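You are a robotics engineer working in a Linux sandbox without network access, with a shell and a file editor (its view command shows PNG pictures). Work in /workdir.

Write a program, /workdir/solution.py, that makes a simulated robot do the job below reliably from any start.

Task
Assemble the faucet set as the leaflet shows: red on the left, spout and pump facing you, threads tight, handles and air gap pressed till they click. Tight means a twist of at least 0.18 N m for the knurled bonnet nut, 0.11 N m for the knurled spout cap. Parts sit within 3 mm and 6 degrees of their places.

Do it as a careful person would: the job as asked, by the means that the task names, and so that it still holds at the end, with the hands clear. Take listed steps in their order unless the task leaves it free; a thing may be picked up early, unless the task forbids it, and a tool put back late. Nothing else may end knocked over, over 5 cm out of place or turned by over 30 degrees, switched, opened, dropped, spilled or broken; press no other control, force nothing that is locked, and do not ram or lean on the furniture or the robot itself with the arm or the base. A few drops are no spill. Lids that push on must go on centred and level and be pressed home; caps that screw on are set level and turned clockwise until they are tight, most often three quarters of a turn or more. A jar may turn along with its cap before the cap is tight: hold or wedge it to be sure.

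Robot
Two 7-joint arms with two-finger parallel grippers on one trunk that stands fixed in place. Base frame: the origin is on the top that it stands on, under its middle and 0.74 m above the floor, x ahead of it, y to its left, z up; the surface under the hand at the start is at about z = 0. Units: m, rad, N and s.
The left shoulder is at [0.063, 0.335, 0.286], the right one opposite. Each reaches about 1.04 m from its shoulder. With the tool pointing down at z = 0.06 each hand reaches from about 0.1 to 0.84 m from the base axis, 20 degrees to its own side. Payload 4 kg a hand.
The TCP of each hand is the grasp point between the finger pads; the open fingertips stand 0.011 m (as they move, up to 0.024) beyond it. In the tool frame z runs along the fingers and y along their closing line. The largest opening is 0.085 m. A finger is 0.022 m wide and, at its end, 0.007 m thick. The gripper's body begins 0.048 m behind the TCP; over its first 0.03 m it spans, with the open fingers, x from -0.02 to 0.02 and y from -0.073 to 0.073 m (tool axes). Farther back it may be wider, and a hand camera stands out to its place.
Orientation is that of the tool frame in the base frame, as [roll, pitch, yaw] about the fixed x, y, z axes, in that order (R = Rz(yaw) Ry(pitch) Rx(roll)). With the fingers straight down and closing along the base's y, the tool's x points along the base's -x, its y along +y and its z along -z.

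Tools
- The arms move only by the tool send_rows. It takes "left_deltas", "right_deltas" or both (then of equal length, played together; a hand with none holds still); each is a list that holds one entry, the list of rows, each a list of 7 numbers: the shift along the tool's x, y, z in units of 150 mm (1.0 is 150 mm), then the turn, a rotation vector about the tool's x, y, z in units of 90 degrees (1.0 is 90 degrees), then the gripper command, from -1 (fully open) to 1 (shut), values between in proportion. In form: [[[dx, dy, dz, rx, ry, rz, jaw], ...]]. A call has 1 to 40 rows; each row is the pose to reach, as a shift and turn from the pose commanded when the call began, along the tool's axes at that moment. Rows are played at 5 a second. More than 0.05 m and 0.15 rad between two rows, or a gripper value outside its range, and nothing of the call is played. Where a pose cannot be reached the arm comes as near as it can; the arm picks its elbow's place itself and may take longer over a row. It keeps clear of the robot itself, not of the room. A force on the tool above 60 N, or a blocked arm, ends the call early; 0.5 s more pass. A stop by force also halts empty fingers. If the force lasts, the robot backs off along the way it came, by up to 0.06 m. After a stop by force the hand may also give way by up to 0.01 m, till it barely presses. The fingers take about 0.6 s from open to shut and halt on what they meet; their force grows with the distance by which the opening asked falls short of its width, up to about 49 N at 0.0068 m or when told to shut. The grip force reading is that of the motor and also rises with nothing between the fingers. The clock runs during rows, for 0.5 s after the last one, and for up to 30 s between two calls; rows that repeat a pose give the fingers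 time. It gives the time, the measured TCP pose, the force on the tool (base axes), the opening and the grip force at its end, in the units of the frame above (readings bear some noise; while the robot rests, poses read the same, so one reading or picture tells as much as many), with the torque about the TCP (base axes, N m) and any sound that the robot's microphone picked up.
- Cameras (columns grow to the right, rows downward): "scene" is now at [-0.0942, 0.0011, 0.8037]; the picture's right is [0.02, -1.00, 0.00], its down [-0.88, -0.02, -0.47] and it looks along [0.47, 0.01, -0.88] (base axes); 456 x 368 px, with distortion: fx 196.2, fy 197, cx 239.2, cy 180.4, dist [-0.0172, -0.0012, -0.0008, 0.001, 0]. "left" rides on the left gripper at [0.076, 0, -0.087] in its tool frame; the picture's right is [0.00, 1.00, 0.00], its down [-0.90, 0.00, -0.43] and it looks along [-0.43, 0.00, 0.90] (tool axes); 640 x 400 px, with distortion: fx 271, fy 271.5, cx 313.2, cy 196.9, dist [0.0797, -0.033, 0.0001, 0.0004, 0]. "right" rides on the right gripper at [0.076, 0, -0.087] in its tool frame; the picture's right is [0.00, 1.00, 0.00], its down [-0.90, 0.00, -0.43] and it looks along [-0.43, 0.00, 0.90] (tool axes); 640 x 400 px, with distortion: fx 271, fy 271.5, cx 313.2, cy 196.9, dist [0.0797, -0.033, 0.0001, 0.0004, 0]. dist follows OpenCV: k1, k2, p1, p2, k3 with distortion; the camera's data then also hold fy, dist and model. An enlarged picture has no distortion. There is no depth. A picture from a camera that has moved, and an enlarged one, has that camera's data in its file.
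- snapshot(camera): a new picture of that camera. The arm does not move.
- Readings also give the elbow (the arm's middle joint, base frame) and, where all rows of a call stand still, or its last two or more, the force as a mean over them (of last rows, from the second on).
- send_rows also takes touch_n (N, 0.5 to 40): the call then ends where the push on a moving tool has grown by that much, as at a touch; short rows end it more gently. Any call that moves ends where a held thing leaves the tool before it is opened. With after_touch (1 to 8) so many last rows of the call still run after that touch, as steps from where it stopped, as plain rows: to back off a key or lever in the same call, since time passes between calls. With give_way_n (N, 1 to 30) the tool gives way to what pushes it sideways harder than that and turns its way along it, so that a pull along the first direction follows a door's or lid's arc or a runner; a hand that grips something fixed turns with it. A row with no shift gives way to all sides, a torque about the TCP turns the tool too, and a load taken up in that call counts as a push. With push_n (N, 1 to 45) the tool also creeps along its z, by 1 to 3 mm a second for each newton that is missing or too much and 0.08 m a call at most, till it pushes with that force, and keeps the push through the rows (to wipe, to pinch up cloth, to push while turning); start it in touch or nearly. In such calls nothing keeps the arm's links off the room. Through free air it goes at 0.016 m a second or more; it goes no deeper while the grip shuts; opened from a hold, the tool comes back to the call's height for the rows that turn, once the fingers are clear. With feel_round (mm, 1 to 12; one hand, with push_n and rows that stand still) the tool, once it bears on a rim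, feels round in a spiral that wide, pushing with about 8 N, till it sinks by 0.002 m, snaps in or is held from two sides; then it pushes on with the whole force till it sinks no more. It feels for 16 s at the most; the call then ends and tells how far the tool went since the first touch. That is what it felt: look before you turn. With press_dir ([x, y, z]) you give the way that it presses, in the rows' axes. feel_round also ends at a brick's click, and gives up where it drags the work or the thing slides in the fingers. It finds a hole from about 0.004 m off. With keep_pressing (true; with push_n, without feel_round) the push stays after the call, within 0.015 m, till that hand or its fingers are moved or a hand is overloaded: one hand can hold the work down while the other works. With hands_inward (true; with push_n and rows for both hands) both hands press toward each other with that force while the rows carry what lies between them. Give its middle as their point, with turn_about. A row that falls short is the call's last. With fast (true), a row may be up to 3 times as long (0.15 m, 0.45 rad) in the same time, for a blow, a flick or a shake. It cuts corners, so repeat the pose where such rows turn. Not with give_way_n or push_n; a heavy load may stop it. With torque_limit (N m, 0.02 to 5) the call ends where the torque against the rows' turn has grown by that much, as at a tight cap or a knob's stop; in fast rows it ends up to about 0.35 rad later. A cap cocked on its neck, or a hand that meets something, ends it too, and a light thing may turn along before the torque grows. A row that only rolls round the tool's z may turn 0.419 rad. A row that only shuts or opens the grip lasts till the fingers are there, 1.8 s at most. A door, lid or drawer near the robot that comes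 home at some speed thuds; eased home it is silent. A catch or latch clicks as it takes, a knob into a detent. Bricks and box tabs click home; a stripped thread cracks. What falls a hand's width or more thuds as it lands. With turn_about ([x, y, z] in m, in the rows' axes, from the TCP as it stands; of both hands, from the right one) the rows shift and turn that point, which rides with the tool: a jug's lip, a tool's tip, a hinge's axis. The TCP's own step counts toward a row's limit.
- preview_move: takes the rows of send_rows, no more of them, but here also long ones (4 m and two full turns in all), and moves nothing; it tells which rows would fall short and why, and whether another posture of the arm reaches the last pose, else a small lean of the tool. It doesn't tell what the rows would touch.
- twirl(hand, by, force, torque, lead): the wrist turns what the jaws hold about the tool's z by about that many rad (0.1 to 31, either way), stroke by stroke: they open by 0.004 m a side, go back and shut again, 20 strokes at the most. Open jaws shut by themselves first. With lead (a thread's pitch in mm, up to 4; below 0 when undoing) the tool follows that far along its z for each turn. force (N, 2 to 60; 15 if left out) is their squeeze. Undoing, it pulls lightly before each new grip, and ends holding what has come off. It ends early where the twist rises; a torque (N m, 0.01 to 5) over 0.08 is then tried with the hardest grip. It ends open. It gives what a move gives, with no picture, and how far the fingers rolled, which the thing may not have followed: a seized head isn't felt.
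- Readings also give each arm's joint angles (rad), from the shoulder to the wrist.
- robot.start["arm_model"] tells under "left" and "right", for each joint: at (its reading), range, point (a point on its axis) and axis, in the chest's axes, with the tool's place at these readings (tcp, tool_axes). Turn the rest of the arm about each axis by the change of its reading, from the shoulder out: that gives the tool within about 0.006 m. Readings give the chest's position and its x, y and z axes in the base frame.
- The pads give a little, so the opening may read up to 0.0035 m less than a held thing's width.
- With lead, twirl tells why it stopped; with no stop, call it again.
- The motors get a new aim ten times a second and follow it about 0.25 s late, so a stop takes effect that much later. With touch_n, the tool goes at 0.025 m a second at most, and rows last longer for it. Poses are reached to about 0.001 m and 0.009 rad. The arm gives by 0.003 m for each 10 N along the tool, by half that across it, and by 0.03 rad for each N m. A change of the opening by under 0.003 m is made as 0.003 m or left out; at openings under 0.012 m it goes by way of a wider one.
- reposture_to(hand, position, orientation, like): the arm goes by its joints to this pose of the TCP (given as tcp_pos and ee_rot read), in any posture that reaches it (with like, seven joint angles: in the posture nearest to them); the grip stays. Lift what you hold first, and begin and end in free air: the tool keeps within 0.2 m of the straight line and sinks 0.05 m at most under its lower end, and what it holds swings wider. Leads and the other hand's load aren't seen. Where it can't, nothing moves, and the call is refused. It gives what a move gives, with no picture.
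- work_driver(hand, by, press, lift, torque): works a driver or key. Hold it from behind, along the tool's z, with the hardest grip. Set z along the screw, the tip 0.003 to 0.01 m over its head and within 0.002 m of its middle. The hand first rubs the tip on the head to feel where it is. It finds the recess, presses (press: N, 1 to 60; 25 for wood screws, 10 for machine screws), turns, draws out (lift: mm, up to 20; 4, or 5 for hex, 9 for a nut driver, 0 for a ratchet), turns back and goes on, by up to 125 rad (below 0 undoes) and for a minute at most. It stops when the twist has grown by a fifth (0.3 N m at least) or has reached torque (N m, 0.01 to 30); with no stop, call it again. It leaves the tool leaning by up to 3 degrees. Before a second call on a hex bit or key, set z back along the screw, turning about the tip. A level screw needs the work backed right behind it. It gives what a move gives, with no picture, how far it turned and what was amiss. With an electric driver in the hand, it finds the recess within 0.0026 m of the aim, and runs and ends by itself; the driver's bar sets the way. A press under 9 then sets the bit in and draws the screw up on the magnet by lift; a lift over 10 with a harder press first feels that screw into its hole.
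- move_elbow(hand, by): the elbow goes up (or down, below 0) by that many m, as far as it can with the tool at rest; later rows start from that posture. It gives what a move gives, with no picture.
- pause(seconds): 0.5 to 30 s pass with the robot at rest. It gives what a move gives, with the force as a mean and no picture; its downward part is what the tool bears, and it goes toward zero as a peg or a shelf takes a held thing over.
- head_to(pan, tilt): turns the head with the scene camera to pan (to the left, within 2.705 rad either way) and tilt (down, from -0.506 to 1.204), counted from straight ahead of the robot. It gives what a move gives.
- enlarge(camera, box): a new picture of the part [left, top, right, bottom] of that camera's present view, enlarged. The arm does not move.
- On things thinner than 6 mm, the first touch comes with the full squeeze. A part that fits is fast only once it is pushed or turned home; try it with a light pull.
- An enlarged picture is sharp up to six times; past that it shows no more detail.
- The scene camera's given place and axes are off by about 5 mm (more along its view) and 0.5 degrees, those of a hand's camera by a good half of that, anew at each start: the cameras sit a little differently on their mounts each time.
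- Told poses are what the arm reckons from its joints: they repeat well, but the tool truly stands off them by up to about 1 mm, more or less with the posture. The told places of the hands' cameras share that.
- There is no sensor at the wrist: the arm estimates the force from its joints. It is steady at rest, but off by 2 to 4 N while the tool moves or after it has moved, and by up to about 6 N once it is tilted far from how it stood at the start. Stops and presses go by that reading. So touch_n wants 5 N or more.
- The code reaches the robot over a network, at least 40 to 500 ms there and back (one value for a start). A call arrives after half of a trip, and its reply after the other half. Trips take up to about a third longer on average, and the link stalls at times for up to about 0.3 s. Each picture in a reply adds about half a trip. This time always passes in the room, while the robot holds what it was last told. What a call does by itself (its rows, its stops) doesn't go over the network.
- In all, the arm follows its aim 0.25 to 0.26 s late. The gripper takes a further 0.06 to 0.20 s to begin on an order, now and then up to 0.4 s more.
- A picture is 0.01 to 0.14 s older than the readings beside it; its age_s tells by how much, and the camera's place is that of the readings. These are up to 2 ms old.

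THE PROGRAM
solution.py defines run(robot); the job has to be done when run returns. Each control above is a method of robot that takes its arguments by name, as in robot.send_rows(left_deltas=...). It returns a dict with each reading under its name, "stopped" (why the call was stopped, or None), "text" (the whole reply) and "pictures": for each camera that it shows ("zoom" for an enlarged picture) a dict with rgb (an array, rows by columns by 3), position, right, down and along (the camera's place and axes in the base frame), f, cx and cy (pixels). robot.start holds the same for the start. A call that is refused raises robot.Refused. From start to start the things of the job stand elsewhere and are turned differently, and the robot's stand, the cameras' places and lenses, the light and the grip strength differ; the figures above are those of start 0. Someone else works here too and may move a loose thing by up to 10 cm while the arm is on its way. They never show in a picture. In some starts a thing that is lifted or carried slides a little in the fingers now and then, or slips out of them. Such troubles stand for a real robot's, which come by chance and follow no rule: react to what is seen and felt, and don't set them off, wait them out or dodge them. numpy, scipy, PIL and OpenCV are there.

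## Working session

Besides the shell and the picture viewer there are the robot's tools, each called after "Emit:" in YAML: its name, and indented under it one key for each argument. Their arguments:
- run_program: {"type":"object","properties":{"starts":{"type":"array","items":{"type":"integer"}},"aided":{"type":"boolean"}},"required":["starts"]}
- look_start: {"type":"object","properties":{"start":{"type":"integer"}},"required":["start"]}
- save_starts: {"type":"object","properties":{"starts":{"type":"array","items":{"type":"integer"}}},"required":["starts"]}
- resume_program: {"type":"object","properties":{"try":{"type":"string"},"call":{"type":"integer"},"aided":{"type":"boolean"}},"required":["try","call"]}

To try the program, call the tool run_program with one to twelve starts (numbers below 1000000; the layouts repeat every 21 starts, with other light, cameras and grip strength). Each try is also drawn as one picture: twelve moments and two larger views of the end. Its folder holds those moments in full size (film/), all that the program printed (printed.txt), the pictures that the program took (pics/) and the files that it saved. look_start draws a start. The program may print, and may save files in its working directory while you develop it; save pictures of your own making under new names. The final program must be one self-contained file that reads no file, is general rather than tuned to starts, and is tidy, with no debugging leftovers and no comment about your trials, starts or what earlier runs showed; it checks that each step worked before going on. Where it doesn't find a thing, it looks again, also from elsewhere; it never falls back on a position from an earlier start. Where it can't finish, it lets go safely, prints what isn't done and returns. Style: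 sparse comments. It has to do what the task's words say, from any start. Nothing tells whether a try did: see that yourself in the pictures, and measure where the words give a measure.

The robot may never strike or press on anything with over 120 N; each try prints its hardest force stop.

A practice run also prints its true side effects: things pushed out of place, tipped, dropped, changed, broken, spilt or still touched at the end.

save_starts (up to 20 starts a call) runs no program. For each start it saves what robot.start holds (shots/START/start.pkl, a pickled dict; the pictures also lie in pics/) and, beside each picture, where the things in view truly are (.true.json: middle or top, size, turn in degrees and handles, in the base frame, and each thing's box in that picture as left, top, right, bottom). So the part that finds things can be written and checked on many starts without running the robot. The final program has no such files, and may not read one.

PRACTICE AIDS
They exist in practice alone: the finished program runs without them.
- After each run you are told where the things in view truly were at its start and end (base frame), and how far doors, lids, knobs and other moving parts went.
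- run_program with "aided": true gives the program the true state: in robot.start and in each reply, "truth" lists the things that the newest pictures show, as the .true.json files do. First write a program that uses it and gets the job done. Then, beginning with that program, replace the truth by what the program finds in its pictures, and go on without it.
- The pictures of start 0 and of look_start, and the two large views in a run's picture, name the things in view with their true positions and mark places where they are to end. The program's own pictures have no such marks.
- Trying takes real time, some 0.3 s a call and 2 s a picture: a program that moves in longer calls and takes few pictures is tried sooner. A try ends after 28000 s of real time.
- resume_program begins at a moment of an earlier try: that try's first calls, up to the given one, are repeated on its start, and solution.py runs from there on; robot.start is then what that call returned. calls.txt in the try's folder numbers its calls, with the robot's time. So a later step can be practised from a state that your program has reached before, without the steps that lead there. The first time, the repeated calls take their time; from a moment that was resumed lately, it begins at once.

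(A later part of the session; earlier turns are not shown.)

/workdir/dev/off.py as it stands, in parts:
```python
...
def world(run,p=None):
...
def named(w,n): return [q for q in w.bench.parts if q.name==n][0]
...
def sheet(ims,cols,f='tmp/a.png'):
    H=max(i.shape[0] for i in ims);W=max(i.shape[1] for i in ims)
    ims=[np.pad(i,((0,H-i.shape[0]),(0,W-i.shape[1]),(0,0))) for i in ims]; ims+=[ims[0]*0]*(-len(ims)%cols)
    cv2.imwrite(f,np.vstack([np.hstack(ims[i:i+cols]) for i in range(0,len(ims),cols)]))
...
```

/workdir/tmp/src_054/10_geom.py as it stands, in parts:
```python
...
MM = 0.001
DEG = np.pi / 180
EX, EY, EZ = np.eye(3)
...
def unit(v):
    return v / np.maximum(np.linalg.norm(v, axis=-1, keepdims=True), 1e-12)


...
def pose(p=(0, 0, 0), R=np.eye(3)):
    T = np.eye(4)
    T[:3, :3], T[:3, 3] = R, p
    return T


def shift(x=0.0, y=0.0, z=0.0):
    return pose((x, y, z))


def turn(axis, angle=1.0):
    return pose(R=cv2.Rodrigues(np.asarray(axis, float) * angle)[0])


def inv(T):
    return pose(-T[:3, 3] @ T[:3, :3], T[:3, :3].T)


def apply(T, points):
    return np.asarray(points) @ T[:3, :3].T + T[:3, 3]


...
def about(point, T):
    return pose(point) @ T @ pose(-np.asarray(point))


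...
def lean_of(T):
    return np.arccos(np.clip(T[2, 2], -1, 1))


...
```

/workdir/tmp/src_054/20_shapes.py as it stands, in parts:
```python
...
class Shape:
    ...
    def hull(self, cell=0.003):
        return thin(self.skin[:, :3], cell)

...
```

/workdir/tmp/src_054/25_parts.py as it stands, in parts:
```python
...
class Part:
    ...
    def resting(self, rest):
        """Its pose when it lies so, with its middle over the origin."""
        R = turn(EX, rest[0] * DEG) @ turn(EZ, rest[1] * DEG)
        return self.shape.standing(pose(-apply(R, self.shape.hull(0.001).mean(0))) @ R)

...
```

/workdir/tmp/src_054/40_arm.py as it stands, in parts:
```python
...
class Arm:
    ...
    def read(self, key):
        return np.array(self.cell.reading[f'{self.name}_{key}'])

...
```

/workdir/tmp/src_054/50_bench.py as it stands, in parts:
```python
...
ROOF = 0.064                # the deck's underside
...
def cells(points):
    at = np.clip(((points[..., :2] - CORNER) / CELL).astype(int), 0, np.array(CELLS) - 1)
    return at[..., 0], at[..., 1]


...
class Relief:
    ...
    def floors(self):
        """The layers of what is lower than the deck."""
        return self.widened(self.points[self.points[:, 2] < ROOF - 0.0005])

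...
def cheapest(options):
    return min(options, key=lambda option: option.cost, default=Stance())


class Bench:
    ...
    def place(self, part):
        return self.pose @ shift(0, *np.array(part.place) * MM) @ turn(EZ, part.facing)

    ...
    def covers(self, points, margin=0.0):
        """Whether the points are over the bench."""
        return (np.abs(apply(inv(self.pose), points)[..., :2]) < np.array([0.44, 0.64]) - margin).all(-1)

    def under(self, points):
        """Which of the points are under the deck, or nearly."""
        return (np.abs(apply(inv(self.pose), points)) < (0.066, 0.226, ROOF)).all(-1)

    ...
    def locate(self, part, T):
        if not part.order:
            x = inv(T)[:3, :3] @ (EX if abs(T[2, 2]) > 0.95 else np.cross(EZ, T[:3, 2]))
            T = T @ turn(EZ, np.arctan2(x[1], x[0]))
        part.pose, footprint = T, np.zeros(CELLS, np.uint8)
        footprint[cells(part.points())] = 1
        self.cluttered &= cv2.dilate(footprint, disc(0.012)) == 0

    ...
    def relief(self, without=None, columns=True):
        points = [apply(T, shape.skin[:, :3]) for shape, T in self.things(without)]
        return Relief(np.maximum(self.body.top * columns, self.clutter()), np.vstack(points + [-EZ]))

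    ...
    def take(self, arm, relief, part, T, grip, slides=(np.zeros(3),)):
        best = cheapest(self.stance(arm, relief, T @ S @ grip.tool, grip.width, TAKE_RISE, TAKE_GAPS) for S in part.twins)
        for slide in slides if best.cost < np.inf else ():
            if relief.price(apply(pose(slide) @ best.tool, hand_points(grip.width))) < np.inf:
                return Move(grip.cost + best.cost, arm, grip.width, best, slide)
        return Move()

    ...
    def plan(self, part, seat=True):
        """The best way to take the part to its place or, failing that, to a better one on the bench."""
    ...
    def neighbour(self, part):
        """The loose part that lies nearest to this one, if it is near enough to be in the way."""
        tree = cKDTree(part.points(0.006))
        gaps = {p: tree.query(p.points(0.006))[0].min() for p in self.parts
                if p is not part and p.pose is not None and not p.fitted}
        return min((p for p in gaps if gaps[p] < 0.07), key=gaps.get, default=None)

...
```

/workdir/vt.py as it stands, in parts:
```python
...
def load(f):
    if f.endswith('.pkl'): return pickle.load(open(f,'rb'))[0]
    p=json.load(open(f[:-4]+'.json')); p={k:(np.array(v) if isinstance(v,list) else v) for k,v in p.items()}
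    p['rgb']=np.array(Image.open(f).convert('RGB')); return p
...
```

View /workdir/tmp/a.png

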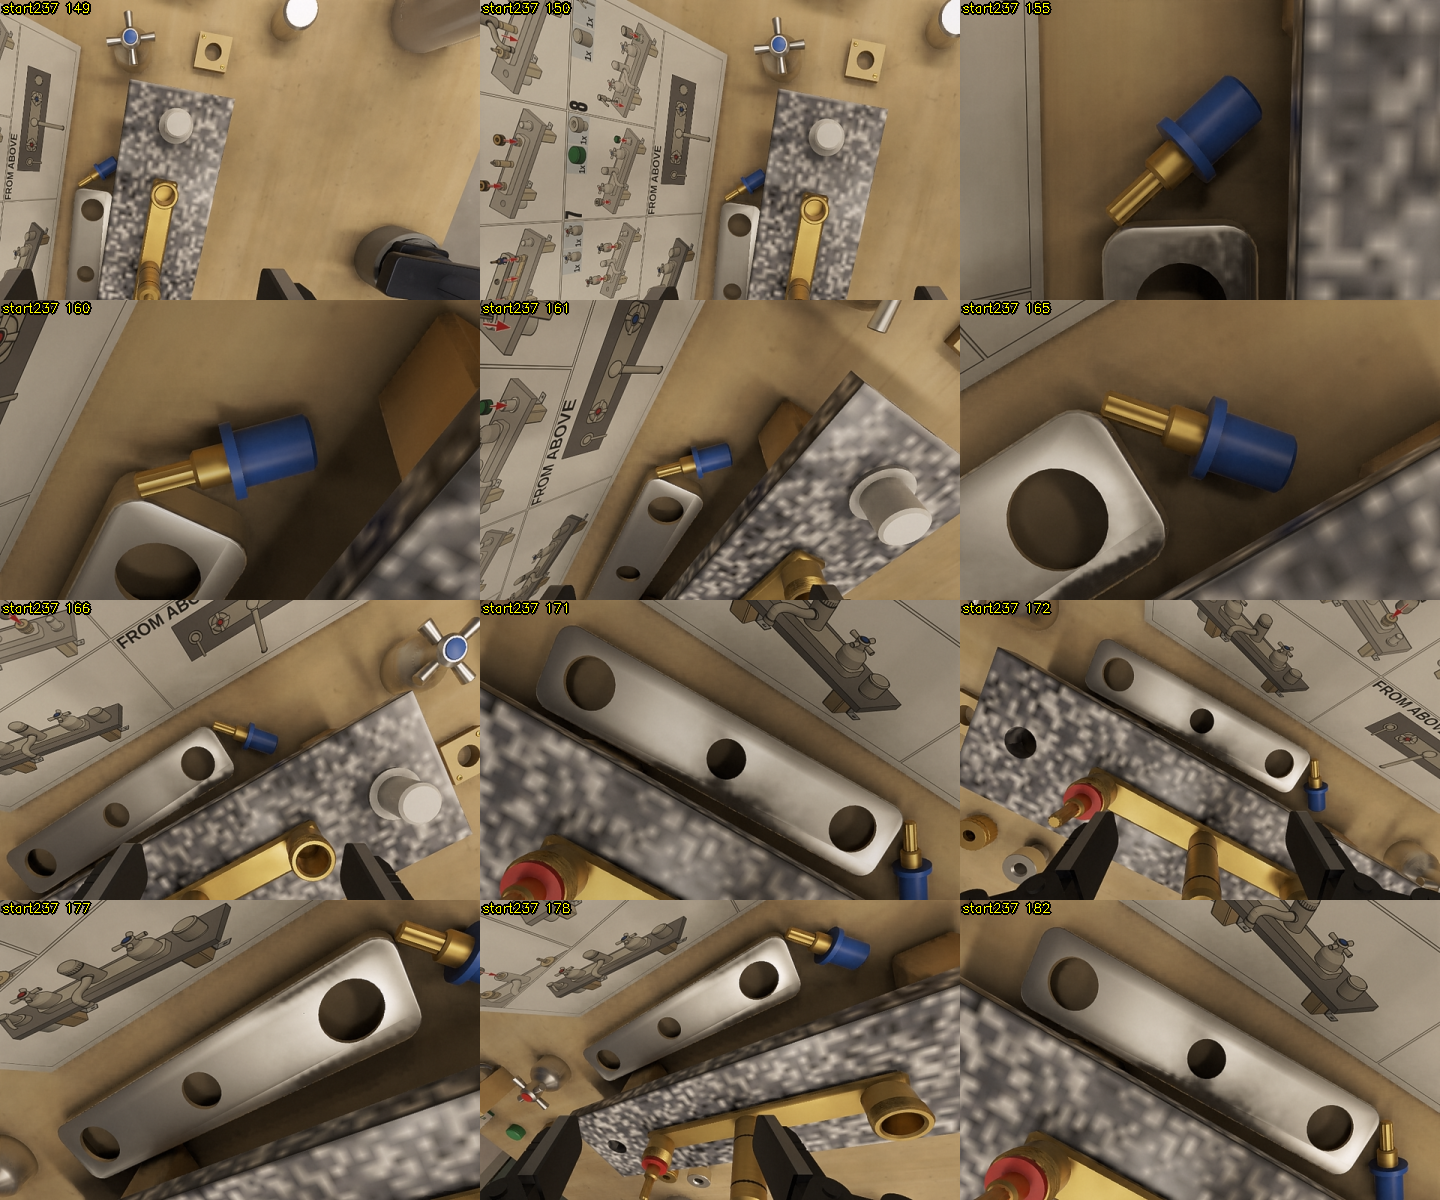

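```bash
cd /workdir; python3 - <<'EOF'
import glob,os,collections
by=collections.defaultdict(list)
for d in sorted(os.listdir('runs')):
    if '_start' in d and int(d[:3])>=37:
        s=int(d.split('start')[1]); 
        if glob.glob('runs/%s/v00*_spot.pk'%d): by[s%21].append(d)
for k in sorted(by): print(k,by[k])
EOF
cat src/10_geom.py; sed -n 185,240p src/20_shapes.py; cat dev/truth.py; cat tmp/v9.py
```

```text
0 ['037_start147', '042_start0', '043_start0', '045_start168', '046_start189', '050_start210']
1 ['037_start148', '043_start1', '045_start169', '046_start190', '050_start211']
2 ['037_start149', '043_start2', '044_start2', '045_start170', '046_start191', '050_start212']
3 ['037_start150', '043_start3', '045_start171', '050_start213']
4 ['037_start151', '043_start4', '045_start172', '050_start214', '051_start214']
5 ['037_start152', '043_start5', '044_start5', '045_start173', '050_start215']
6 ['037_start153', '045_start174']
7 ['037_start154', '043_start7', '045_start175']
8 ['045_start176']
9 ['042_start9', '043_start9', '044_start9', '045_start177']
10 ['041_start157', '045_start178']
11 ['043_start11', '044_start11', '045_start179']
12 ['046_start180']
13 ['043_start13', '046_start181']
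14 ['041_start161', '046_start182']
15 ['037_start162', '043_start15', '044_start15', '046_start183', '050_start204']
16 ['041_start163', '046_start184', '048_start184', '049_start184', '050_start205']
17 ['046_start185', '050_start206', '052_start206']
18 ['037_start144', '041_start165', '046_start186', '050_start207']
19 ['037_start145', '044_start19', '046_start187', '050_start208']
20 ['037_start146', '041_start167', '043_start20', '046_start188', '050_start209']
"""Assembles the kitchen faucet set in the order of its leaflet."""
import contextlib
import dataclasses
import functools
import itertools
import re

import cv2
import numpy as np
from scipy import ndimage
from scipy.optimize import least_squares
from scipy.spatial import cKDTree
from scipy.spatial.transform import Rotation

MM = 0.001
DEG = np.pi / 180
EX, EY, EZ = np.eye(3)


class Trouble(Exception):
    """A step did not work out and may be tried again."""


class Lost(Trouble):
    """The part is no longer in the fingers."""


# ---------------------------------------------------------------- poses

def unit(v):
    return v / np.maximum(np.linalg.norm(v, axis=-1, keepdims=True), 1e-12)


def wrap(a, period=2 * np.pi):
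    return (a + period / 2) % period - period / 2


def pose(p=(0, 0, 0), R=np.eye(3)):
    T = np.eye(4)
    T[:3, :3], T[:3, 3] = R, p
    return T


def shift(x=0.0, y=0.0, z=0.0):
    return pose((x, y, z))


def turn(axis, angle=1.0):
    return pose(R=cv2.Rodrigues(np.asarray(axis, float) * angle)[0])


def inv(T):
    return pose(-T[:3, 3] @ T[:3, :3], T[:3, :3].T)


def apply(T, points):
    return np.asarray(points) @ T[:3, :3].T + T[:3, 3]


def rotvec(T):
    return Rotation.from_matrix(T[:3, :3]).as_rotvec()


def about(point, T):
    return pose(point) @ T @ pose(-np.asarray(point))


def gap(A, B):
    D = inv(A) @ B
    return np.linalg.norm(D[:3, 3]), np.linalg.norm(rotvec(D))


def near(A, B, far, angle):
    return np.less(gap(A, B), (far, angle)).all()


def blend(A, B, t):
    D = inv(A) @ B
    return A @ pose(D[:3, 3] * t) @ turn(rotvec(D), t)


def yaw_of(T):
    return np.arctan2(T[1, 0], T[0, 0])


def lean_of(T):
    return np.arccos(np.clip(T[2, 2], -1, 1))


def at_height(T, z):
    return shift(z=z - T[2, 3]) @ T


def box_around(points, half):
    corners = np.array(list(itertools.product((-1, 1), repeat=3))) * half
    return (np.reshape(points, (-1, 1, 3)) + corners).reshape(-1, 3)


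def downward(yaw=0.0, tilt=0.0):
    """Fingers down, the camera toward yaw; tilt leans the wrist to the camera's side."""
    return turn(EZ, yaw) @ turn(EY, tilt) @ turn(EX, np.pi)


    return Shape().lathe(BRASS, [(16.8, 0), (20.25, 0), (20.25, 17.3), (19.8, 18), (7.5, 18), (7.5, 14), (8.5, 13),
                                 (15.8, 13), (15.8, 1), (16.8, 0)]).seam(20.25, 13.5)


def plate_shape():
    return Shape(1.2).block(CHROME, (0, 0), (130, 28), 0, 20, 12, 1, [(-100, 0, 17), (0, 0, 13.5), (100, 0, 17)])


def spout_cap_shape():
    shape = Shape().lathe(CHROME, [(0, 10), (5, 10), (5, 1.3), (6.3, 0), (18.3, 0), (18.3, 10.7), (17.3, 16), (16.7, 17),
                                   (11.7, 21.6), (0, 24)]).seam(18.3, 10.7, 0.003)
    shape.dome = shape.skin[shape.skin[:, 2] > 0.0125, :3]
    return shape


def gap_cap_shape():
    return Shape().lathe(GREEN, [(0, 13), (14.4, 13), (14.4, 1), (15.4, 0), (17.4, 0), (17.4, 15.8), (15.5, 17.8),
                                 (0, 17.8)]).seam(17.4, 13)


def cover_shape():
    return Shape().lathe(CHROME, [(0, 40), (18.5, 40), (18.5, 1), (19.5, 0), (21.5, 0), (21.5, 43), (18.6, 46), (0, 46)]
                         ).seam(21.5, 39.7)


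def collar_shape():
    return Shape().lathe(CHROME, [(7.5, 0), (12.6, 0), (12.6, 18), (19.9, 18), (19.9, 35.2), (19.3, 36), (9.5, 36),
                                  (7.5, 34), (7.5, 0)])


def valve_shape():
    """The valve body and the air gap, about the foot of the spout's post."""
    shape = Shape().block(BRASS, (0, 0), (14, 114), 87, 92, 3, 3)
    for y in (-0.1, 0.1):
        shape.lathe(BRASS, [(14.8, 92), (14.8, 109.5), (15.4, 110), (15.4, 118.2), (14.5, 119), (11.9, 119),
                            (10.6, 117.5), (10.6, 94), (0, 94)], shift(y=y))
    shape.lathe(BRASS, [(12.3, 92), (12.3, 165), (9.5, 168), (4.8, 168), (4.8, 178), (3.7, 179), (0, 179)])
    shape.seam(12.3, 115).seam(12.3, 154.5)
    return shape.lathe(GREY, [(20, 84), (20, 87), (14, 87), (14, 117), (12, 119), (0, 119)], shift(y=-0.178))


def deck_shape():
    return Shape(2).block(GREY, (0, 0), (60, 220), 64, 84, holes=[(0, 178, 13.5)])


def jig_shape():
    """The deck's feet, the soap bottle under it and the holders that are screwed to the bench beside it."""
    shape = Shape(2).lathe(WOOD, [(11, 10), (11, 35), (0, 35)], shift(0.155, -0.385))
    shape.lathe(GREY, [(23, 0), (23, 63)], shift(y=0.178))
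    for middle, half, high in [((-35, 285), (22, 22), 12), ((-35, -285), (22, 22), 12), ((0, 385), (27, 27), 20),
                               ((135, 385), (20, 20), 78), ((155, -385), (30, 30), 10),
                               ((0, 120), (56, 19), 64), ((0, -160), (56, 19), 64)]:
        shape.block(WOOD, middle, half, 0, high)
    return shape


TN = {'spout': 'swivel spout', 'spout cap': 'knurled spout cap', 'hot handle': 'hot faucet handle', 'cold handle': 'cold faucet handle', 'pump collar': 'soap pump collar', 'hot bonnet nut': 'knurled bonnet nut', 'cold bonnet nut': 'knurled bonnet nut'}
def true_mid(part):
    P = part.shape.skin[:, :3]
    return {'spout': np.array([0.082, 0, 0.048]), 'soap pump': np.array([0.0305, 0, 0.0545])}.get(part.name, (P.min(0) + P.max(0)) / 2)
def true_pose(part, t):
    yaw = t['yaw'] * DEG
    if part.name == 'spout': R = turn(EZ, yaw - np.pi / 2) @ turn(EY, t['tilt'] * DEG)
    elif part.name == 'soap pump': R = turn(EZ, yaw - np.pi / 2) if t['tilt'] < 45 else turn(EZ, yaw + np.pi) @ turn(EY, 7.5 * DEG) @ turn(EX, -np.pi / 2)
    else: R = turn(EZ, yaw)
    return pose(t['centre']) @ R @ pose(-true_mid(part))
def true_parts(parts, things):
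    for part in parts:
        l = sorted([t for t in things if t['name'] == TN.get(part.name, part.name)], key=lambda t: -t['centre'][1] * part.place[0])
        if l and not (part.name == 'cold bonnet nut' and len(l) == 1): part.pose = true_pose(part, l[0])
    sp = [t for t in things if t['name'] == 'swivel spout'][0]['centre']
    return shift(round(sp[0] - 0.071, 3), sp[1] + 0.385)
exec(open('dev/off.py').read())
# replay notes up to call n and draw the relief: v9.py run n run n
def replay(run,n):
    w=world(run)
    fs=[f for f in sorted(glob.glob(f'runs/{run}/v*.pk')) if int(f.split('/v')[1][:4])<=n]
    last=pic(fs[-1])
    sv=[pic(f) for f in fs if 'survey' in f]; first=[pic(f) for f in fs if 'confirm' in f][0]
    for p in sv:
        restore(w,p); v=view_of(w,p); restore(w,first); w.bench.note(v)
    for f in fs:
        if '_spot' in f or '_seek' in f: p=pic(f); restore(w,p); w.bench.note(view_of(w,p))
    restore(w,last); return w,last
def hm(w,c=None,h=150):
    top=w.bench.relief().top; im=cv2.applyColorMap((np.sqrt(top/.36)*255).astype(np.uint8),cv2.COLORMAP_TURBO)
    im[(top==0)&~w.bench.bare]=(90,90,90)
    if c is None: return im[::-1,::-1][50:560,130:870].copy()
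    i,j=cells(c); return cv2.resize(cv2.getRectSubPix(im,(2*h,2*h),(float(j),float(i)))[::-1,::-1],(500,500),interpolation=0)
if __name__=='__main__' and sys.argv[0].endswith('v9.py'):
    ims=[]
    for run,n in zip(sys.argv[1::2],sys.argv[2::2]):
        w,p=replay(run,int(n)); part=named(w,p['job'])
        ims.append(label(hm(w,part.middle,110),run))
        f=[f for f in sorted(glob.glob(f'runs/{run}/v*_spot.pk')) if int(f.split('/v')[1][:4])<=int(n)][-1]
        ims.append(pic(f)['rgb'][:,:,::-1])
    sheet(ims,2)
```

```bash
cd /workdir && cat src/40_arm.py; sed -n 1,70p src/20_shapes.py; sed -n 90,184p src/20_shapes.py
```

```text
# ---------------------------------------------------------------- arms

OPEN = 0.085


def spin(axis, angles):
    return Rotation.from_rotvec(np.multiply.outer(angles, axis)).as_matrix()


def zyz(R):
    """Both sets of z-y-z angles of each rotation."""
    a = np.stack([np.arctan2(R[:, 1, 2], R[:, 0, 2]), np.arccos(np.clip(R[:, 2, 2], -1, 1)),
                  np.arctan2(R[:, 2, 1], -R[:, 2, 0])], -1)
    return a, wrap(a * [1, -1, 1] + [np.pi, 0, np.pi])


class Linkage:
    """The arm as a ball joint, a hinge and a ball joint."""
    SWIVELS = np.linspace(-1.2, 1.2, 13) + 0.01

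    def __init__(self, model, chest):
        T, points, axes = pose(), [], []
        for point, axis, at in zip(model['point'], model['axis'], model['at']):
            points.append(apply(T, point))
            axes.append(T[:3, :3] @ axis)
            T = T @ about(point, turn(axis, -at))
        self.signs = np.sign(np.sum(axes, 1))
        self.shoulder = np.array([*points[0][:2], points[1][2]]) + chest
        self.lengths = np.diff([points[1][2], points[3][2], points[5][2], apply(T, model['tcp'])[2]])
        self.flange = T[:3, :3] @ np.transpose(model['tool_axes'])
        self.low, self.high = np.transpose(model['range'])

    def forward(self, q):
        """The tool's pose, and the places of shoulder, elbow and wrist."""
        R, points = np.eye(3), [self.shoulder]
        for i, angle in enumerate(q * self.signs):
            R = R @ turn(EY if i % 2 else EZ, angle)[:3, :3]
            if i % 2:
                points.append(points[-1] + R[:, 2] * self.lengths[i // 2])
        return pose(points[3], R @ self.flange), np.array(points[:3])

    def inverse(self, T, near=None, pull=0.1):
        """The easiest posture for a pose and its strain, or None."""
        upper, fore, hand = self.lengths
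        reach = T[:3, 3] - hand * T[:3, 2] - self.shoulder
        d = np.linalg.norm(reach)
        bend = np.arccos(np.clip((d * d - upper ** 2 - fore ** 2) / (2 * upper * fore), -1, 1))
        if not 0.3 < bend < self.high[3] - 0.06:
            return None, np.inf
        u = reach / d
        up = unit(EZ - u[2] * u)
        along = (d * d + upper ** 2 - fore ** 2) / (2 * d)
        out = np.outer(np.cos(self.SWIVELS), up) + np.outer(np.sin(self.SWIVELS), np.cross(u, up))
        z = (along * u + np.sqrt(upper ** 2 - along ** 2) * out) / upper
        y = np.cross(out, u)
        arm = np.stack([np.cross(y, z), y, z], -1)
        wrist = zyz((arm @ turn(EY, bend)[:3, :3]).transpose(0, 2, 1) @ T[:3, :3] @ self.flange.T)[0]
        q = np.vstack([np.column_stack([s, np.full(len(s), bend), wrist]) for s in zyz(arm)]) * self.signs
        room = np.minimum(q - self.low, self.high - q)
        strain = 4 * (np.maximum(0.5 - room, 0) ** 2).sum(1) + np.tile(self.SWIVELS ** 2, 2)
        strain += 0.1 * q[:, 2] ** 2 + 4 * np.maximum(0.5 - q[:, 5], 0) ** 2
        forearm = self.shoulder + np.linspace(upper * z, np.tile(reach, (len(z), 1)), 5)
        for column, clear in (((0, 0), 0.125), (self.shoulder[:2] * [1, -1], 0.17)):
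            strain += 300 * np.tile(np.maximum(clear - np.linalg.norm(forearm[..., :2] - column, axis=2).min(0), 0), 2)
        strain[np.delete(room, 3, 1).min(1) < 0.08] = np.inf
        best = np.argmin(strain if near is None else strain + pull * ((q - near) ** 2).sum(1))
        return (q[best], strain[best]) if np.isfinite(strain[best]) else (None, np.inf)


class Arm:
    def __init__(self, cell, name):
        start = cell.robot.start
        self.cell, self.name, self.side = cell, name, 1 if name == 'left' else -1
        self.links = Linkage(start['arm_model'][name], np.array(start['chest position']))
        self.aim, self.opening = self.pose, OPEN
        self.camera = inv(self.pose) @ eye_of(start['pictures'][name])
        self.load = None        # the part in the fingers
        self.held = pose()      # its pose in the tool's frame
        self.shown = None       # that pose as the camera last showed it

    def read(self, key):
        return np.array(self.cell.reading[f'{self.name}_{key}'])

    @property
    def pose(self):
        return pose(self.read('tcp_pos'), Rotation.from_euler('xyz', self.read('ee_rot')).as_matrix())

    @property
    def joints(self):
        return self.read('joint angles')

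    @property
    def width(self):
        return float(self.read('grip_width'))

    @property
    def force(self):
        return self.read('wrist_force')

    @property
    def limbs(self):
        """Its column, upper arm and forearm as shapes at their poses."""
        joints = np.vstack([self.links.shoulder * [1, 1, 0], self.links.forward(self.joints)[1]])
        return [(limb_shape(round(np.linalg.norm(b - a) / MM)), pointing(a / MM, b - a))
                for a, b in zip(joints, joints[1:])]

    def call(self, name, aim=None, **arguments):
        """Makes a call that moves the arm; tells whether it ran to its end."""
        reply = self.cell.call(name, **arguments)
        short = reply['stopped'] or 'out of reach' in reply['text']
        self.aim = self.pose if short or aim is None else aim
        if self.load and ('left the tool' in reply['text'] or self.width < 0.003):
            raise Lost('it slipped out of the fingers')
        return not short

    def rows(self, poses):
        """The poses as rows, with rotation vectors that run on smoothly past half a turn."""
        jaw, rows, last = float(np.clip(1 - 2 * self.opening / OPEN, -1, 1)), [], np.zeros(3)
        for D in [inv(self.aim) @ T for T in poses]:
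            r = rotvec(D)
            last = min(r, r - 2 * np.pi * unit(r), key=lambda r: np.linalg.norm(r - last))
            rows.append([*map(float, D[:3, 3] / 0.15), *map(float, last / (np.pi / 2)), jaw])
        return {self.name + '_deltas': [rows]}

    def reaches(self, poses):
        """Whether the way is in reach, but for a joint that begins at its end."""
        text = self.cell.call('preview_move', **self.rows(poses[::-1][::len(poses) // 40 + 1][::-1]))['text']
        return bool(re.search(r'every row is in reach|short: row 1(, 2)? \(row 1: joint', text))

    def play(self, poses, **options):
        for i in range(0, len(poses), 40):
            some = poses[i:i + 40]
            if not self.call('send_rows', None if 'push_n' in options else some[-1], **self.rows(some), **options):
                return False
        return True

    def line(self, *goals, step=0.04, swing=0.14, **options):
        poses, here = [], self.aim
        for goal in goals:
            far, angle = gap(here, goal)
            count = max(1, int(np.ceil(max(far / step, angle / swing))))
            poses += [blend(here, goal, (i + 1) / count) for i in range(count)]
            here = goal
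        return self.play(poses, **options)

    def go(self, *goals, **options):
        if not self.line(*goals, **options):
            raise Trouble('the hand could not get there')

    def feel(self, *goals, step=0.004, force=9):
        """Moves slowly through the goals; tells whether it got there without a touch."""
        return self.line(*goals, step=step, swing=0.03, touch_n=force)

    def push(self, force, rows=10, **options):
        self.play([self.aim] * rows, push_n=force, press_dir=(-self.aim[2, :3]).tolist(), **options)

    def jaws(self, opening):
        self.opening = opening
        self.play([self.aim])
        return self.width

    def jump(self, T, q):
        return self.call('reposture_to', T, hand=self.name, position=T[:3, 3].tolist(), like=q.tolist(),
                         orientation=Rotation.from_matrix(T[:3, :3]).as_euler('xyz').tolist())


class Cell:
    """The robot with its latest readings and its cameras."""

    def __init__(self, robot):
        self.robot, self.reading, self.clicked = robot, dict(robot.start), False
        self.arms = [Arm(self, 'left'), Arm(self, 'right')]
        self.lenses = robot.start['pictures']
        self.wood = {name: bench_tone(picture) for name, picture in self.lenses.items()}

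    def call(self, name, **arguments):
        try:
            reply = getattr(self.robot, name)(**arguments)
        except self.robot.Refused as refusal:
            reply = {'stopped': 'refused', 'text': str(refusal)}
        self.reading.update(reply)
        self.clicked |= 'snap' in reply['text']
        return reply

    def photograph(self, camera, eye, points):
        """An enlarged picture of the points, as far as the camera at eye has them in its field."""
        lens = self.lenses[camera]
        size = np.array(lens['rgb'].shape[1::-1])
        p = apply(inv(eye), points)
        uv = np.clip((lens['cx'], lens['cy']) + lens['f'] * p[:, :2] / np.maximum(p[:, 2:], 0.02), 0, size)
        half = size / 2 * np.clip(((np.ptp(uv, axis=0) + 12) / size).max(), 0.2, 1)
        middle = np.clip((uv.min(0) + uv.max(0)) / 2, half, size - half)
        box = np.round([*(middle - half), *(middle + half)]).astype(int).tolist()
        return self.call('enlarge', camera=camera, box=box)['pictures']['zoom']


# ---------------------------------------------------------------- shapes (drawn in mm)

WOOD, GREY, BRASS, RED, BLUE, GREEN, CHROME, ANY = range(8)


def circle(radius, step):
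    a = np.linspace(0, 2 * np.pi, max(8, int(2 * np.pi * radius / step)), endpoint=False)
    return np.column_stack([np.cos(a), np.sin(a), 0 * a])


def pointing(origin, direction):
    z = unit(np.asarray(direction, float))
    x = unit(np.cross(EY if abs(z[1]) < 0.9 else EX, z))
    return pose(np.asarray(origin) * MM, np.column_stack([x, np.cross(z, x), z]))


class Shape:
    """A surface as points (place, normal, curl, finish) and creases (place, two normals)."""

    def __init__(self, step=0.8):
        self.step, self.skin, self.creases = step, np.zeros((0, 10)), np.zeros((0, 9))
        self.dome = None        # points on a polished top that is round about the origin

    def add(self, T, points, *vectors, finish=None):
        columns = [apply(T, points * MM)] + [np.broadcast_to(v, points.shape) @ T[:3, :3].T for v in vectors]
        if finish is None:
            self.creases = np.vstack([self.creases, np.hstack(columns)])
        else:
            self.skin = np.vstack([self.skin, np.column_stack(columns + [np.full(len(points), finish)])])

    def sweep(self, finish, profile, T, rim):
        """Sweeps a profile of (offset, height), listed with the solid on its left, round a rim."""
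        profile = np.array(profile, float)
        normals = unit(np.diff(profile, axis=0)[:, ::-1] * [1, -1])
        for i, (a, b, n) in enumerate(zip(profile, profile[1:], normals)):
            count = int(np.ceil(np.linalg.norm(b - a) / self.step))
            for r, z in a + np.outer((np.arange(count) + 0.5) / count, b - a):
                points, out = rim(r)
                self.add(T, points + EZ * z, out * n[0] + EZ * n[1],
                         (np.roll(out, 1, 0) - out) * n[0] / 2, finish=finish)
            m = normals[i - 1]
            if (i or np.array_equal(a, profile[-1])) and m @ n < 0.85:
                points, out = rim(a[0])
                self.add(T, points + EZ * a[1], out * n[0] + EZ * n[1], out * m[0] + EZ * m[1])
        return self

    def lathe(self, finish, profile, T=pose()):
        return self.sweep(finish, profile, T, lambda r: (circle(r, self.step) * r, circle(r, self.step)))

    def seam(self, radius, height, slope=0):
        """A line that shows all round a wall or, with a slope, on a top."""
        out = circle(radius, self.step)
        self.add(pose(), out * radius + EZ * height, unit(out + EZ * 30 * slope), unit(out + EZ * (60 * slope + 0.01)))
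        return self

    def tube(self, finish, path, radius):
        path = np.array([(x, 0, z) for x, z in path], float)
        for a, b in zip(path, path[1:]):
            self.lathe(finish, [(radius, 0), (radius, np.linalg.norm(b - a))], pointing(a, b - a))
        return self

    def block(self, finish, middle, half, low, high, corner=0.0, bevel=0.1, holes=()):
        """An upright block with rounded corners, a bevelled top and holes of (x, y, radius)."""
        T, inner = shift(middle[0] * MM, middle[1] * MM), np.array(half) - corner
        grid = np.stack(np.meshgrid(*[np.linspace(-h, h, int(2 * h / self.step) + 2) for h in half], 0), -1)
        grid = grid.reshape(-1, 3)
        keep = np.linalg.norm(np.maximum(np.abs(grid[:, :2]) - inner, 0), axis=1) <= max(corner - bevel, 0) + 1e-6
        for x, y, r in holes:
            keep &= np.hypot(grid[:, 0] - x, grid[:, 1] - y) > r
            self.lathe(finish, [(r + 0.1, high), (r, high), (r, high - 3)], T @ shift(x * MM, y * MM))
        return both

    @functools.cache
    def hull(self, cell=0.003):
        return thin(self.skin[:, :3], cell)

    def standing(self, T, height=0.0):
        """The pose T, raised or lowered until the shape's lowest point is at the height."""
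        return shift(z=height - apply(T, np.vstack([self.skin[:, :3], self.creases[:, :3]]))[:, 2].min()) @ T


def thin(points, cell):
    return points[np.unique(np.round(points / cell), axis=0, return_index=True)[1]]


def tip_reach(width):
    """How far the fingertips stand beyond the TCP at this opening."""
    return np.sqrt(0.0575 ** 2 - (width / 2 - 0.0055) ** 2) - 0.0328


def by_millimetre(build):
    cached = functools.cache(build)
    return lambda width: cached(int(np.clip(round(width / MM), 0, 85)) * MM)


def finger_blocks(width):
    """Pad, pad holder and link of a finger, each as half width, thickness, back end and front end."""
    tip = tip_reach(width) / MM
    return [(11, 7, tip - 37, tip), (9, 13, tip - 33, tip - 7), (19, 32, -50, tip - 33)]


@by_millimetre
def finger_shape(width):
    shape = Shape(2)
    for (half, thick, low, high), side in itertools.product(finger_blocks(width), (-1, 1)):
        shape.block(ANY, (0, side * (width / MM + thick) / 2), (half, thick / 2), low, high)
    return shape


def pad_shape(width):
    """The edges of the finger pads that the hand's camera sees."""
    tip, shape = tip_reach(width) / MM, Shape()
    for side in (-1, 1):
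        y = side * (width / 2 / MM + np.array([-0.07, 1.42, 6.54]))
        lines = [((10.8, at, tip - 34), (10.8, at, tip - 4), EX, EY) for at in y]
        lines += [((10.8, y[1], z), (10.8, y[2], z), EX, EZ) for z in (tip - 3.2, tip - 37.1)]
        lines += [((-10.8, y[0], tip - 34), (-10.8, y[0], tip - 5), EX, -side * EY),
                  ((-7, y[0], tip), (7, y[0], tip), EZ, -side * EY)]
        for a, b, *normals in lines:
            shape.add(pose(), np.linspace(a, b, 24), *normals)
    return shape


@by_millimetre
def hand_points(width):
    """Points on the hand, its camera and the wrist, with 3 mm to spare behind the fingers."""
    body = Shape(8).block(ANY, (0, 0), (23, 67 + width / MM / 10), -100, -43)
    body.block(ANY, (-7, 0), (51, 42), -150, -76, 20).block(ANY, (70, 0), (32, 20), -125, -73)
    body.lathe(ANY, [(48, -330), (48, -150)])
    return np.vstack([finger_shape(width).hull(0.004), body.hull(0.01)])


@functools.cache
def limb_shape(length):
    return Shape(8).lathe(ANY, [(0, -50), (68, -50), (68, length + 50), (0, length + 50)])


def cartridge_shape(colour):
    shape = Shape().lathe(colour, [(0, 0), (9.4, 0), (10, 0.6), (10, 25.3), (13.5, 25.3), (13.5, 29.4), (7, 29.4)])
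    return shape.lathe(ANY, [(7, 29.4), (7, 40.8), (5.5, 42.4), (4.35, 42.4), (4.35, 62.4), (3.2, 63.6), (0, 63.6)])


def handle_shape(colour):
    shape = Shape().lathe(CHROME, [(0, 22), (22, 22), (22, 0), (25, 0), (24.3, 27), (20.5, 33), (11.4, 41),
                                   (10.5, 47), (11.9, 52), (11.9, 64.3), (9, 67.3), (7.4, 67.3)])
    for d in (EX, EY, -EX, -EY):
        shape.lathe(CHROME, [(4.1, 11.5), (5.4, 28.2), (4.7, 29), (0, 29)], pointing(EZ * 58.5, d))
    return shape.lathe(colour, [(7.4, 67.3), (0, 67.6)]).seam(7.4, 67.3, 1)


def spout_shape():
    shape = Shape().lathe(CHROME, [(12.8, 0), (19, 0), (19, 63.6), (18.4, 64.2), (12.8, 64.2), (12.8, 0)])
    shape.lathe(CHROME, [(10.6, 0), (10.6, 8), (9, 9)], pointing((16, 0, 33.2), (1, 0, 0.17)))
    shape.lathe(CHROME, [(0, 0), (10.5, 0), (10.5, 15), (9, 15)], shift(0.17, 0, 0.046))
    return shape.tube(CHROME, [(24.7, 34.7), (38, 37.4), (58, 43.3), (77.5, 52.3), (97, 63), (116.5, 72.4), (136, 79.1),
                               (153, 82.3), (162, 81.3), (168, 77), (170, 70), (170, 61)], 9)


def pump_shape():
    shape = Shape().lathe(GREY, [(0, 0), (3, 0), (3, 45), (5, 45), (7.1, 47), (7.1, 75)])
    shape.lathe(CHROME, [(7.1, 75), (13, 75), (13, 107), (11.3, 109), (0, 109)])
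    return shape.tube(CHROME, [(13, 100.5), (49, 101.2), (57, 100.5), (63, 97.5), (67.5, 93.3)], 4.1)


def nut_shape():
```

```bash
cd /workdir && cat > tmp/r1.py <<'EOF'
exec(open('dev/off.py').read())
def state(run,job):
    fs=sorted(glob.glob(f'runs/{run}/v*_spot.pk'))
    ps=[p for p in (pickle.load(open(f,'rb')) for f in fs) if p['job']==job]
    return world(run,ps[0])
def hm(w,c,h=110):
    top=w.bench.relief().top; im=cv2.applyColorMap((np.sqrt(top/.36)*255).astype(np.uint8),cv2.COLORMAP_TURBO)
    i,j=cells(c); return cv2.resize(cv2.getRectSubPix(im,(2*h,2*h),(float(j),float(i)))[::-1,::-1],(660,660),interpolation=0)
def show(m): return 'NONE' if m.cost==np.inf else '%s w%.0f tilt %.0f cost %.1f take %.1f seats %s slide %s'%(m.arm.name,m.width/MM,180-lean_of(m.take.tool)/DEG,m.cost,m.take.cost,m.seats,m.slide/MM)
EOF
cat > tmp/r2.py <<'EOF'
exec(open('tmp/r1.py').read())
w=state('045_start174','cold cartridge'); b=w.bench; c=named(w,'cold cartridge'); pl=named(w,'deck plate')
print(b.pose[:3,3],[(p.name,p.middle) for p in b.parts if p.pose is not None])
print('plate before',show(b.plan(pl,False)))
off=b.pose[:3,3]-[0.365,0.05,0]
T=shift(0.462+off[0],-0.052+off[1])@turn(EZ,(37+90)*DEG)@c.resting((82,0)); print(T[:3,2])
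b.locate(c,T); c.handled=True
sheet([hm(w,c.middle)],1)
t=time.time(); print('cart',show(b.plan(c)),time.time()-t)
t=time.time(); print('plate',show(b.plan(pl,False)),time.time()-t, b.neighbour(pl).name)
h=named(w,'hot handle'); print('handle',show(b.plan(h,False)))
EOF
OMP_NUM_THREADS=1 python3 tmp/r2.py
```

```text
[0.36 0.05 0.  ] [('hot cartridge', array([0.36, 0.15, 0.12])), ('cold cartridge', array([ 0.46, -0.1 ,  0.02])), ('deck plate', array([0.46, 0.1 , 0.01])), ('hot bonnet nut', array([0.2 , 0.28, 0.01])), ('cold bonnet nut', array([ 0.28, -0.41,  0.01])), ('spout', array([ 0.47, -0.34,  0.05])), ('spout cap', array([ 0.18, -0.39,  0.01])), ('hot handle', array([0.47, 0.32, 0.03])), ('cold handle', array([ 0.44, -0.22,  0.03])), ('air gap cap', array([0.4 , 0.55, 0.01])), ('pump collar', array([0.2 , 0.2 , 0.02])), ('air gap cover', array([ 0.24, -0.29,  0.02])), ('soap pump', array([0.53, 0.49, 0.01]))]
plate before NONE
[0.79 0.6  0.14]
cart NONE 1.5920841693878174
plate NONE 1.1261024475097656 cold cartridge
handle left w49 tilt 0 cost 0.8 take 0.0 seats False slide [0. 0. 0.]
```

View /workdir/tmp/a.png

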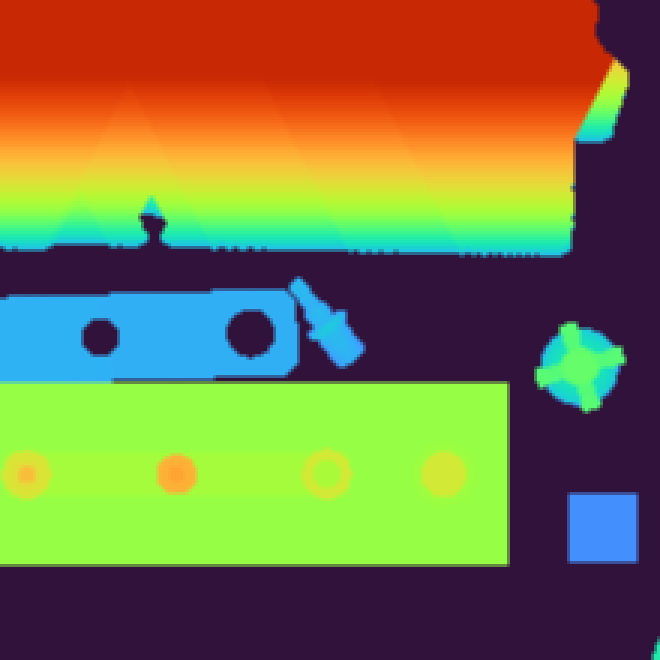

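```bash
cd /workdir && cat > tmp/mc1.py <<'EOF'
# mc1.py half count : random falls, is there a plan?
exec(open('tmp/r1.py').read())
RUNS=['045_start%d'%s for s in range(168,180)]+['046_start%d'%s for s in range(180,189)]
def states(run):
    out={}
    for f in sorted(glob.glob(f'runs/{run}/v*_spot.pk')):
        p=pickle.load(open(f,'rb'))
        if p['job'] not in out and p['job'] in p['parts'] and p['parts'][p['job']][0] is not None: out[p['job']]=p
    return out
def fall(w,part,rng):
    b=w.bench; start=part.middle; goal=b.place(part)[:3,3]; relief=b.relief(part)
    for _ in range(200):
        at=start+(goal-start)*(rng.random() if rng.random()<.5 else 0)+rng.normal(0,0.04,3); at[2]=0
        rests=part.rests[:1] if part.order==2 else part.rests; T=pose(at)@turn(EZ,rng.random()*6.28)@part.resting(rests[rng.integers(len(rests))])
        P=apply(T,part.shape.hull(0.003))
        if b.covers(P).all() and not (relief.floors[0][cells(P)]>P[:,2]+0.001).any() and (P[:,2].max()<ROOF or not b.under(P).any()): return T
if __name__=='__main__' and sys.argv[0].endswith('mc1.py'):
    half,count=map(int,sys.argv[1:3]); out=[]
    for run in RUNS[half::2]:
        rng=np.random.default_rng(int(run[-3:]))
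        for job,p in states(run).items():
            for i in range(count):
                w=world(run,p); part=named(w,job); T=fall(w,part,rng)
                if T is None: continue
                w.bench.locate(part,T); part.handled=True; t=time.time(); m=w.bench.plan(part)
                out.append((run,job,T,m.cost,m.width))
                print(run,job,(apply(inv(w.bench.pose),part.middle)/MM).round(),'lean %.0f'%(lean_of(T)/DEG),show(m),'%.0fs'%(time.time()-t),flush=True)
        pickle.dump(out,open('tmp/mc1_%d.pk'%half,'wb'))
EOF
for h in 0 1; do OMP_NUM_THREADS=1 timeout 560 python3 tmp/mc1.py $h 2 > tmp/mc1_$h.txt 2>&1 & done; wait; cat tmp/mc1_?.txt | wc -l; grep -h NONE tmp/mc1_?.txt; grep -c " w0 " tmp/mc1_?.txt
```

```text
230
045_start168 spout [-49.  47.  17.] lean 90 NONE 1s
045_start170 spout [20. -1. 17.] lean 90 NONE 11s
045_start170 spout cap [  39. -111.    9.] lean 0 NONE 5s
045_start172 hot cartridge [47. 85. 23.] lean 0 NONE 4s
045_start172 cold cartridge [ 12. -77.  15.] lean 105 NONE 9s
045_start172 air gap cap [-50. -21.  10.] lean 0 NONE 3s
045_start174 cold cartridge [  76. -207.   13.] lean 82 NONE 4s
045_start174 deck plate [88. 25. 14.] lean 0 NONE 2s
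045_start174 spout cap [-53. -38.   9.] lean 0 NONE 3s
045_start174 air gap cap [-28.  83.  10.] lean 0 NONE 4s
045_start176 spout cap [  60. -105.   14.] lean 180 NONE 3s
045_start176 air gap cap [43.  6.  8.] lean 180 NONE 5s
045_start169 cold cartridge [-52. -93.  15.] lean 105 NONE 6s
045_start169 spout [ 39. -51.  17.] lean 90 NONE 5s
045_start169 spout cap [-18. -44.  14.] lean 180 NONE 4s
045_start171 hot cartridge [-63.  64.  13.] lean 82 NONE 6s
045_start171 cold bonnet nut [-58. 160.  10.] lean 0 NONE 4s
045_start171 spout cap [-50. -29.  18.] lean 90 NONE 3s
045_start171 air gap cap [-25.  30.  10.] lean 0 NONE 5s
045_start173 hot cartridge [-97. 172.  15.] lean 105 NONE 2s
045_start173 hot bonnet nut [48. 45. 10.] lean 0 NONE 3s
045_start173 spout [ 20. -84.  17.] lean 90 NONE 17s
045_start175 spout [60. 18. 17.] lean 90 NONE 9s
tmp/mc1_0.txt:6
tmp/mc1_1.txt:3
```

```bash
cd /workdir && cat > tmp/r3.py <<'EOF'
exec(open('tmp/r1.py').read())
w=state('045_start174','cold cartridge'); b=w.bench; c=named(w,'cold cartridge'); pl=named(w,'deck plate'); h=named(w,'hot handle')
off=b.pose[:3,3]-[0.365,0.05,0]
T=shift(0.462+off[0],-0.052+off[1])@turn(EZ,37*DEG+np.pi/2)@c.resting((82,0))
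b.locate(c,T); c.handled=True
h.pose=shift(-0.25,0.25)@h.pose
def sim(part,seat,n=6):
    for _ in range(n):
        m=b.plan(part,seat); print(part.name,part.middle,show(m))
        if m.cost==np.inf or m.width: return m
        part.pushes+=((part.middle,unit(m.slide)),); part.pose=pose(m.slide-unit(m.slide)*0.006)@part.pose
sim(pl,False,1)
sim(c,True)
pl.pose=None
b.locate(c,T); sim(c,True)
# which skews would do
w=state('045_start174','cold cartridge'); b=w.bench; c=named(w,'cold cartridge'); b.locate(c,T); r=b.relief(c)
for skew in (-40,-30,-20,-10,0,10,20,30,40):
    S=about(c.middle,turn(EZ,skew*DEG))@T
    ms=[b.take(a,r,c,S,g) for a in w.arms for g in c.grips]; m=cheapest(ms); print(skew,show(m) if m.cost<np.inf else None)
EOF
OMP_NUM_THREADS=1 python3 tmp/r3.py
```

```text
deck plate [0.46 0.1  0.01] left w0 tilt 0 cost 3.3 take 2.6 seats False slide [  0. 195.   0.]
cold cartridge [ 0.46 -0.05  0.01] NONE
cold cartridge [ 0.46 -0.05  0.01] NONE
-40 None
-30 left w9 tilt 17 cost 7.8 take 3.6 seats False slide [0. 0. 0.]
-20 None
-10 None
0 None
10 None
20 None
30 None
40 None
```

```bash
cd /workdir && cat > tmp/mc2.py <<'EOF'
exec(open('tmp/mc1.py').read())
half=int(sys.argv[1]); cases=[c for h in (0,1) for c in pickle.load(open('tmp/mc1_%d.pk'%h,'rb')) if c[3]==np.inf]
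S=functools.cache(states)
for run,job,T,*_ in cases[half::2]:
    w=world(run,S(run)[job]); part=named(w,job); b=w.bench; b.locate(part,T); part.handled=True
    for p in b.parts:
        if p is not part and not p.fitted: p.pose=None
    m=b.plan(part); b.cluttered[:]=False; m2=b.plan(part) if m.cost==np.inf else m
    print(run,job,(apply(inv(b.pose),part.middle)/MM).round(),'lean %.0f'%(lean_of(T)/DEG),'| alone:',show(m),'| no clutter:',show(m2),flush=True)
EOF
for h in 0 1; do OMP_NUM_THREADS=1 timeout 560 python3 tmp/mc2.py $h > tmp/mc2_$h.txt 2>&1 & done; wait; cat tmp/mc2_?.txt
```

```text
045_start168 spout [-49.  47.  17.] lean 90 | alone: NONE | no clutter: NONE
045_start170 spout cap [  39. -111.    9.] lean 0 | alone: NONE | no clutter: NONE
045_start172 cold cartridge [ 12. -77.  15.] lean 105 | alone: NONE | no clutter: NONE
045_start174 cold cartridge [  76. -207.   13.] lean 82 | alone: right w9 tilt 36 cost 3.3 take 0.5 seats True slide [20.  0.  0.] | no clutter: right w9 tilt 36 cost 3.3 take 0.5 seats True slide [20.  0.  0.]
045_start174 spout cap [-53. -38.   9.] lean 0 | alone: NONE | no clutter: NONE
045_start169 cold cartridge [-52. -93.  15.] lean 105 | alone: NONE | no clutter: NONE
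045_start169 spout cap [-18. -44.  14.] lean 180 | alone: NONE | no clutter: NONE
045_start171 cold bonnet nut [-58. 160.  10.] lean 0 | alone: NONE | no clutter: NONE
045_start171 air gap cap [-25.  30.  10.] lean 0 | alone: NONE | no clutter: NONE
045_start173 hot bonnet nut [48. 45. 10.] lean 0 | alone: NONE | no clutter: right w40 tilt 60 cost 10.9 take 5.8 seats True slide [45.  0.  0.]
045_start175 spout [60. 18. 17.] lean 90 | alone: NONE | no clutter: right w0 tilt 30 cost 30.8 take 16.2 seats False slide [ 31.   -74.83   0.  ]
045_start170 spout [20. -1. 17.] lean 90 | alone: NONE | no clutter: NONE
045_start172 hot cartridge [47. 85. 23.] lean 0 | alone: NONE | no clutter: NONE
045_start172 air gap cap [-50. -21.  10.] lean 0 | alone: NONE | no clutter: NONE
045_start174 deck plate [88. 25. 14.] lean 0 | alone: NONE | no clutter: left w0 tilt 0 cost -13.2 take 0.8 seats False slide [135.   0.   0.]
045_start174 air gap cap [-28.  83.  10.] lean 0 | alone: NONE | no clutter: NONE
045_start169 spout [ 39. -51.  17.] lean 90 | alone: NONE | no clutter: NONE
045_start171 hot cartridge [-63.  64.  13.] lean 82 | alone: right w9 tilt 45 cost 23.6 take 18.0 seats True slide [-25.   0.   0.] | no clutter: right w9 tilt 45 cost 23.6 take 18.0 seats True slide [-25.   0.   0.]
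045_start171 spout cap [-50. -29.  18.] lean 90 | alone: NONE | no clutter: NONE
045_start173 hot cartridge [-97. 172.  15.] lean 105 | alone: left w0 tilt 45 cost -1.2 take 1.3 seats False slide [-27.27  65.83   0.  ] | no clutter: left w0 tilt 45 cost -1.2 take 1.3 seats False slide [-27.27  65.83   0.  ]
045_start173 spout [ 20. -84.  17.] lean 90 | alone: NONE | no clutter: right w0 tilt 30 cost 1.5 take 0.6 seats False slide [-83.15  34.44   0.  ]
```

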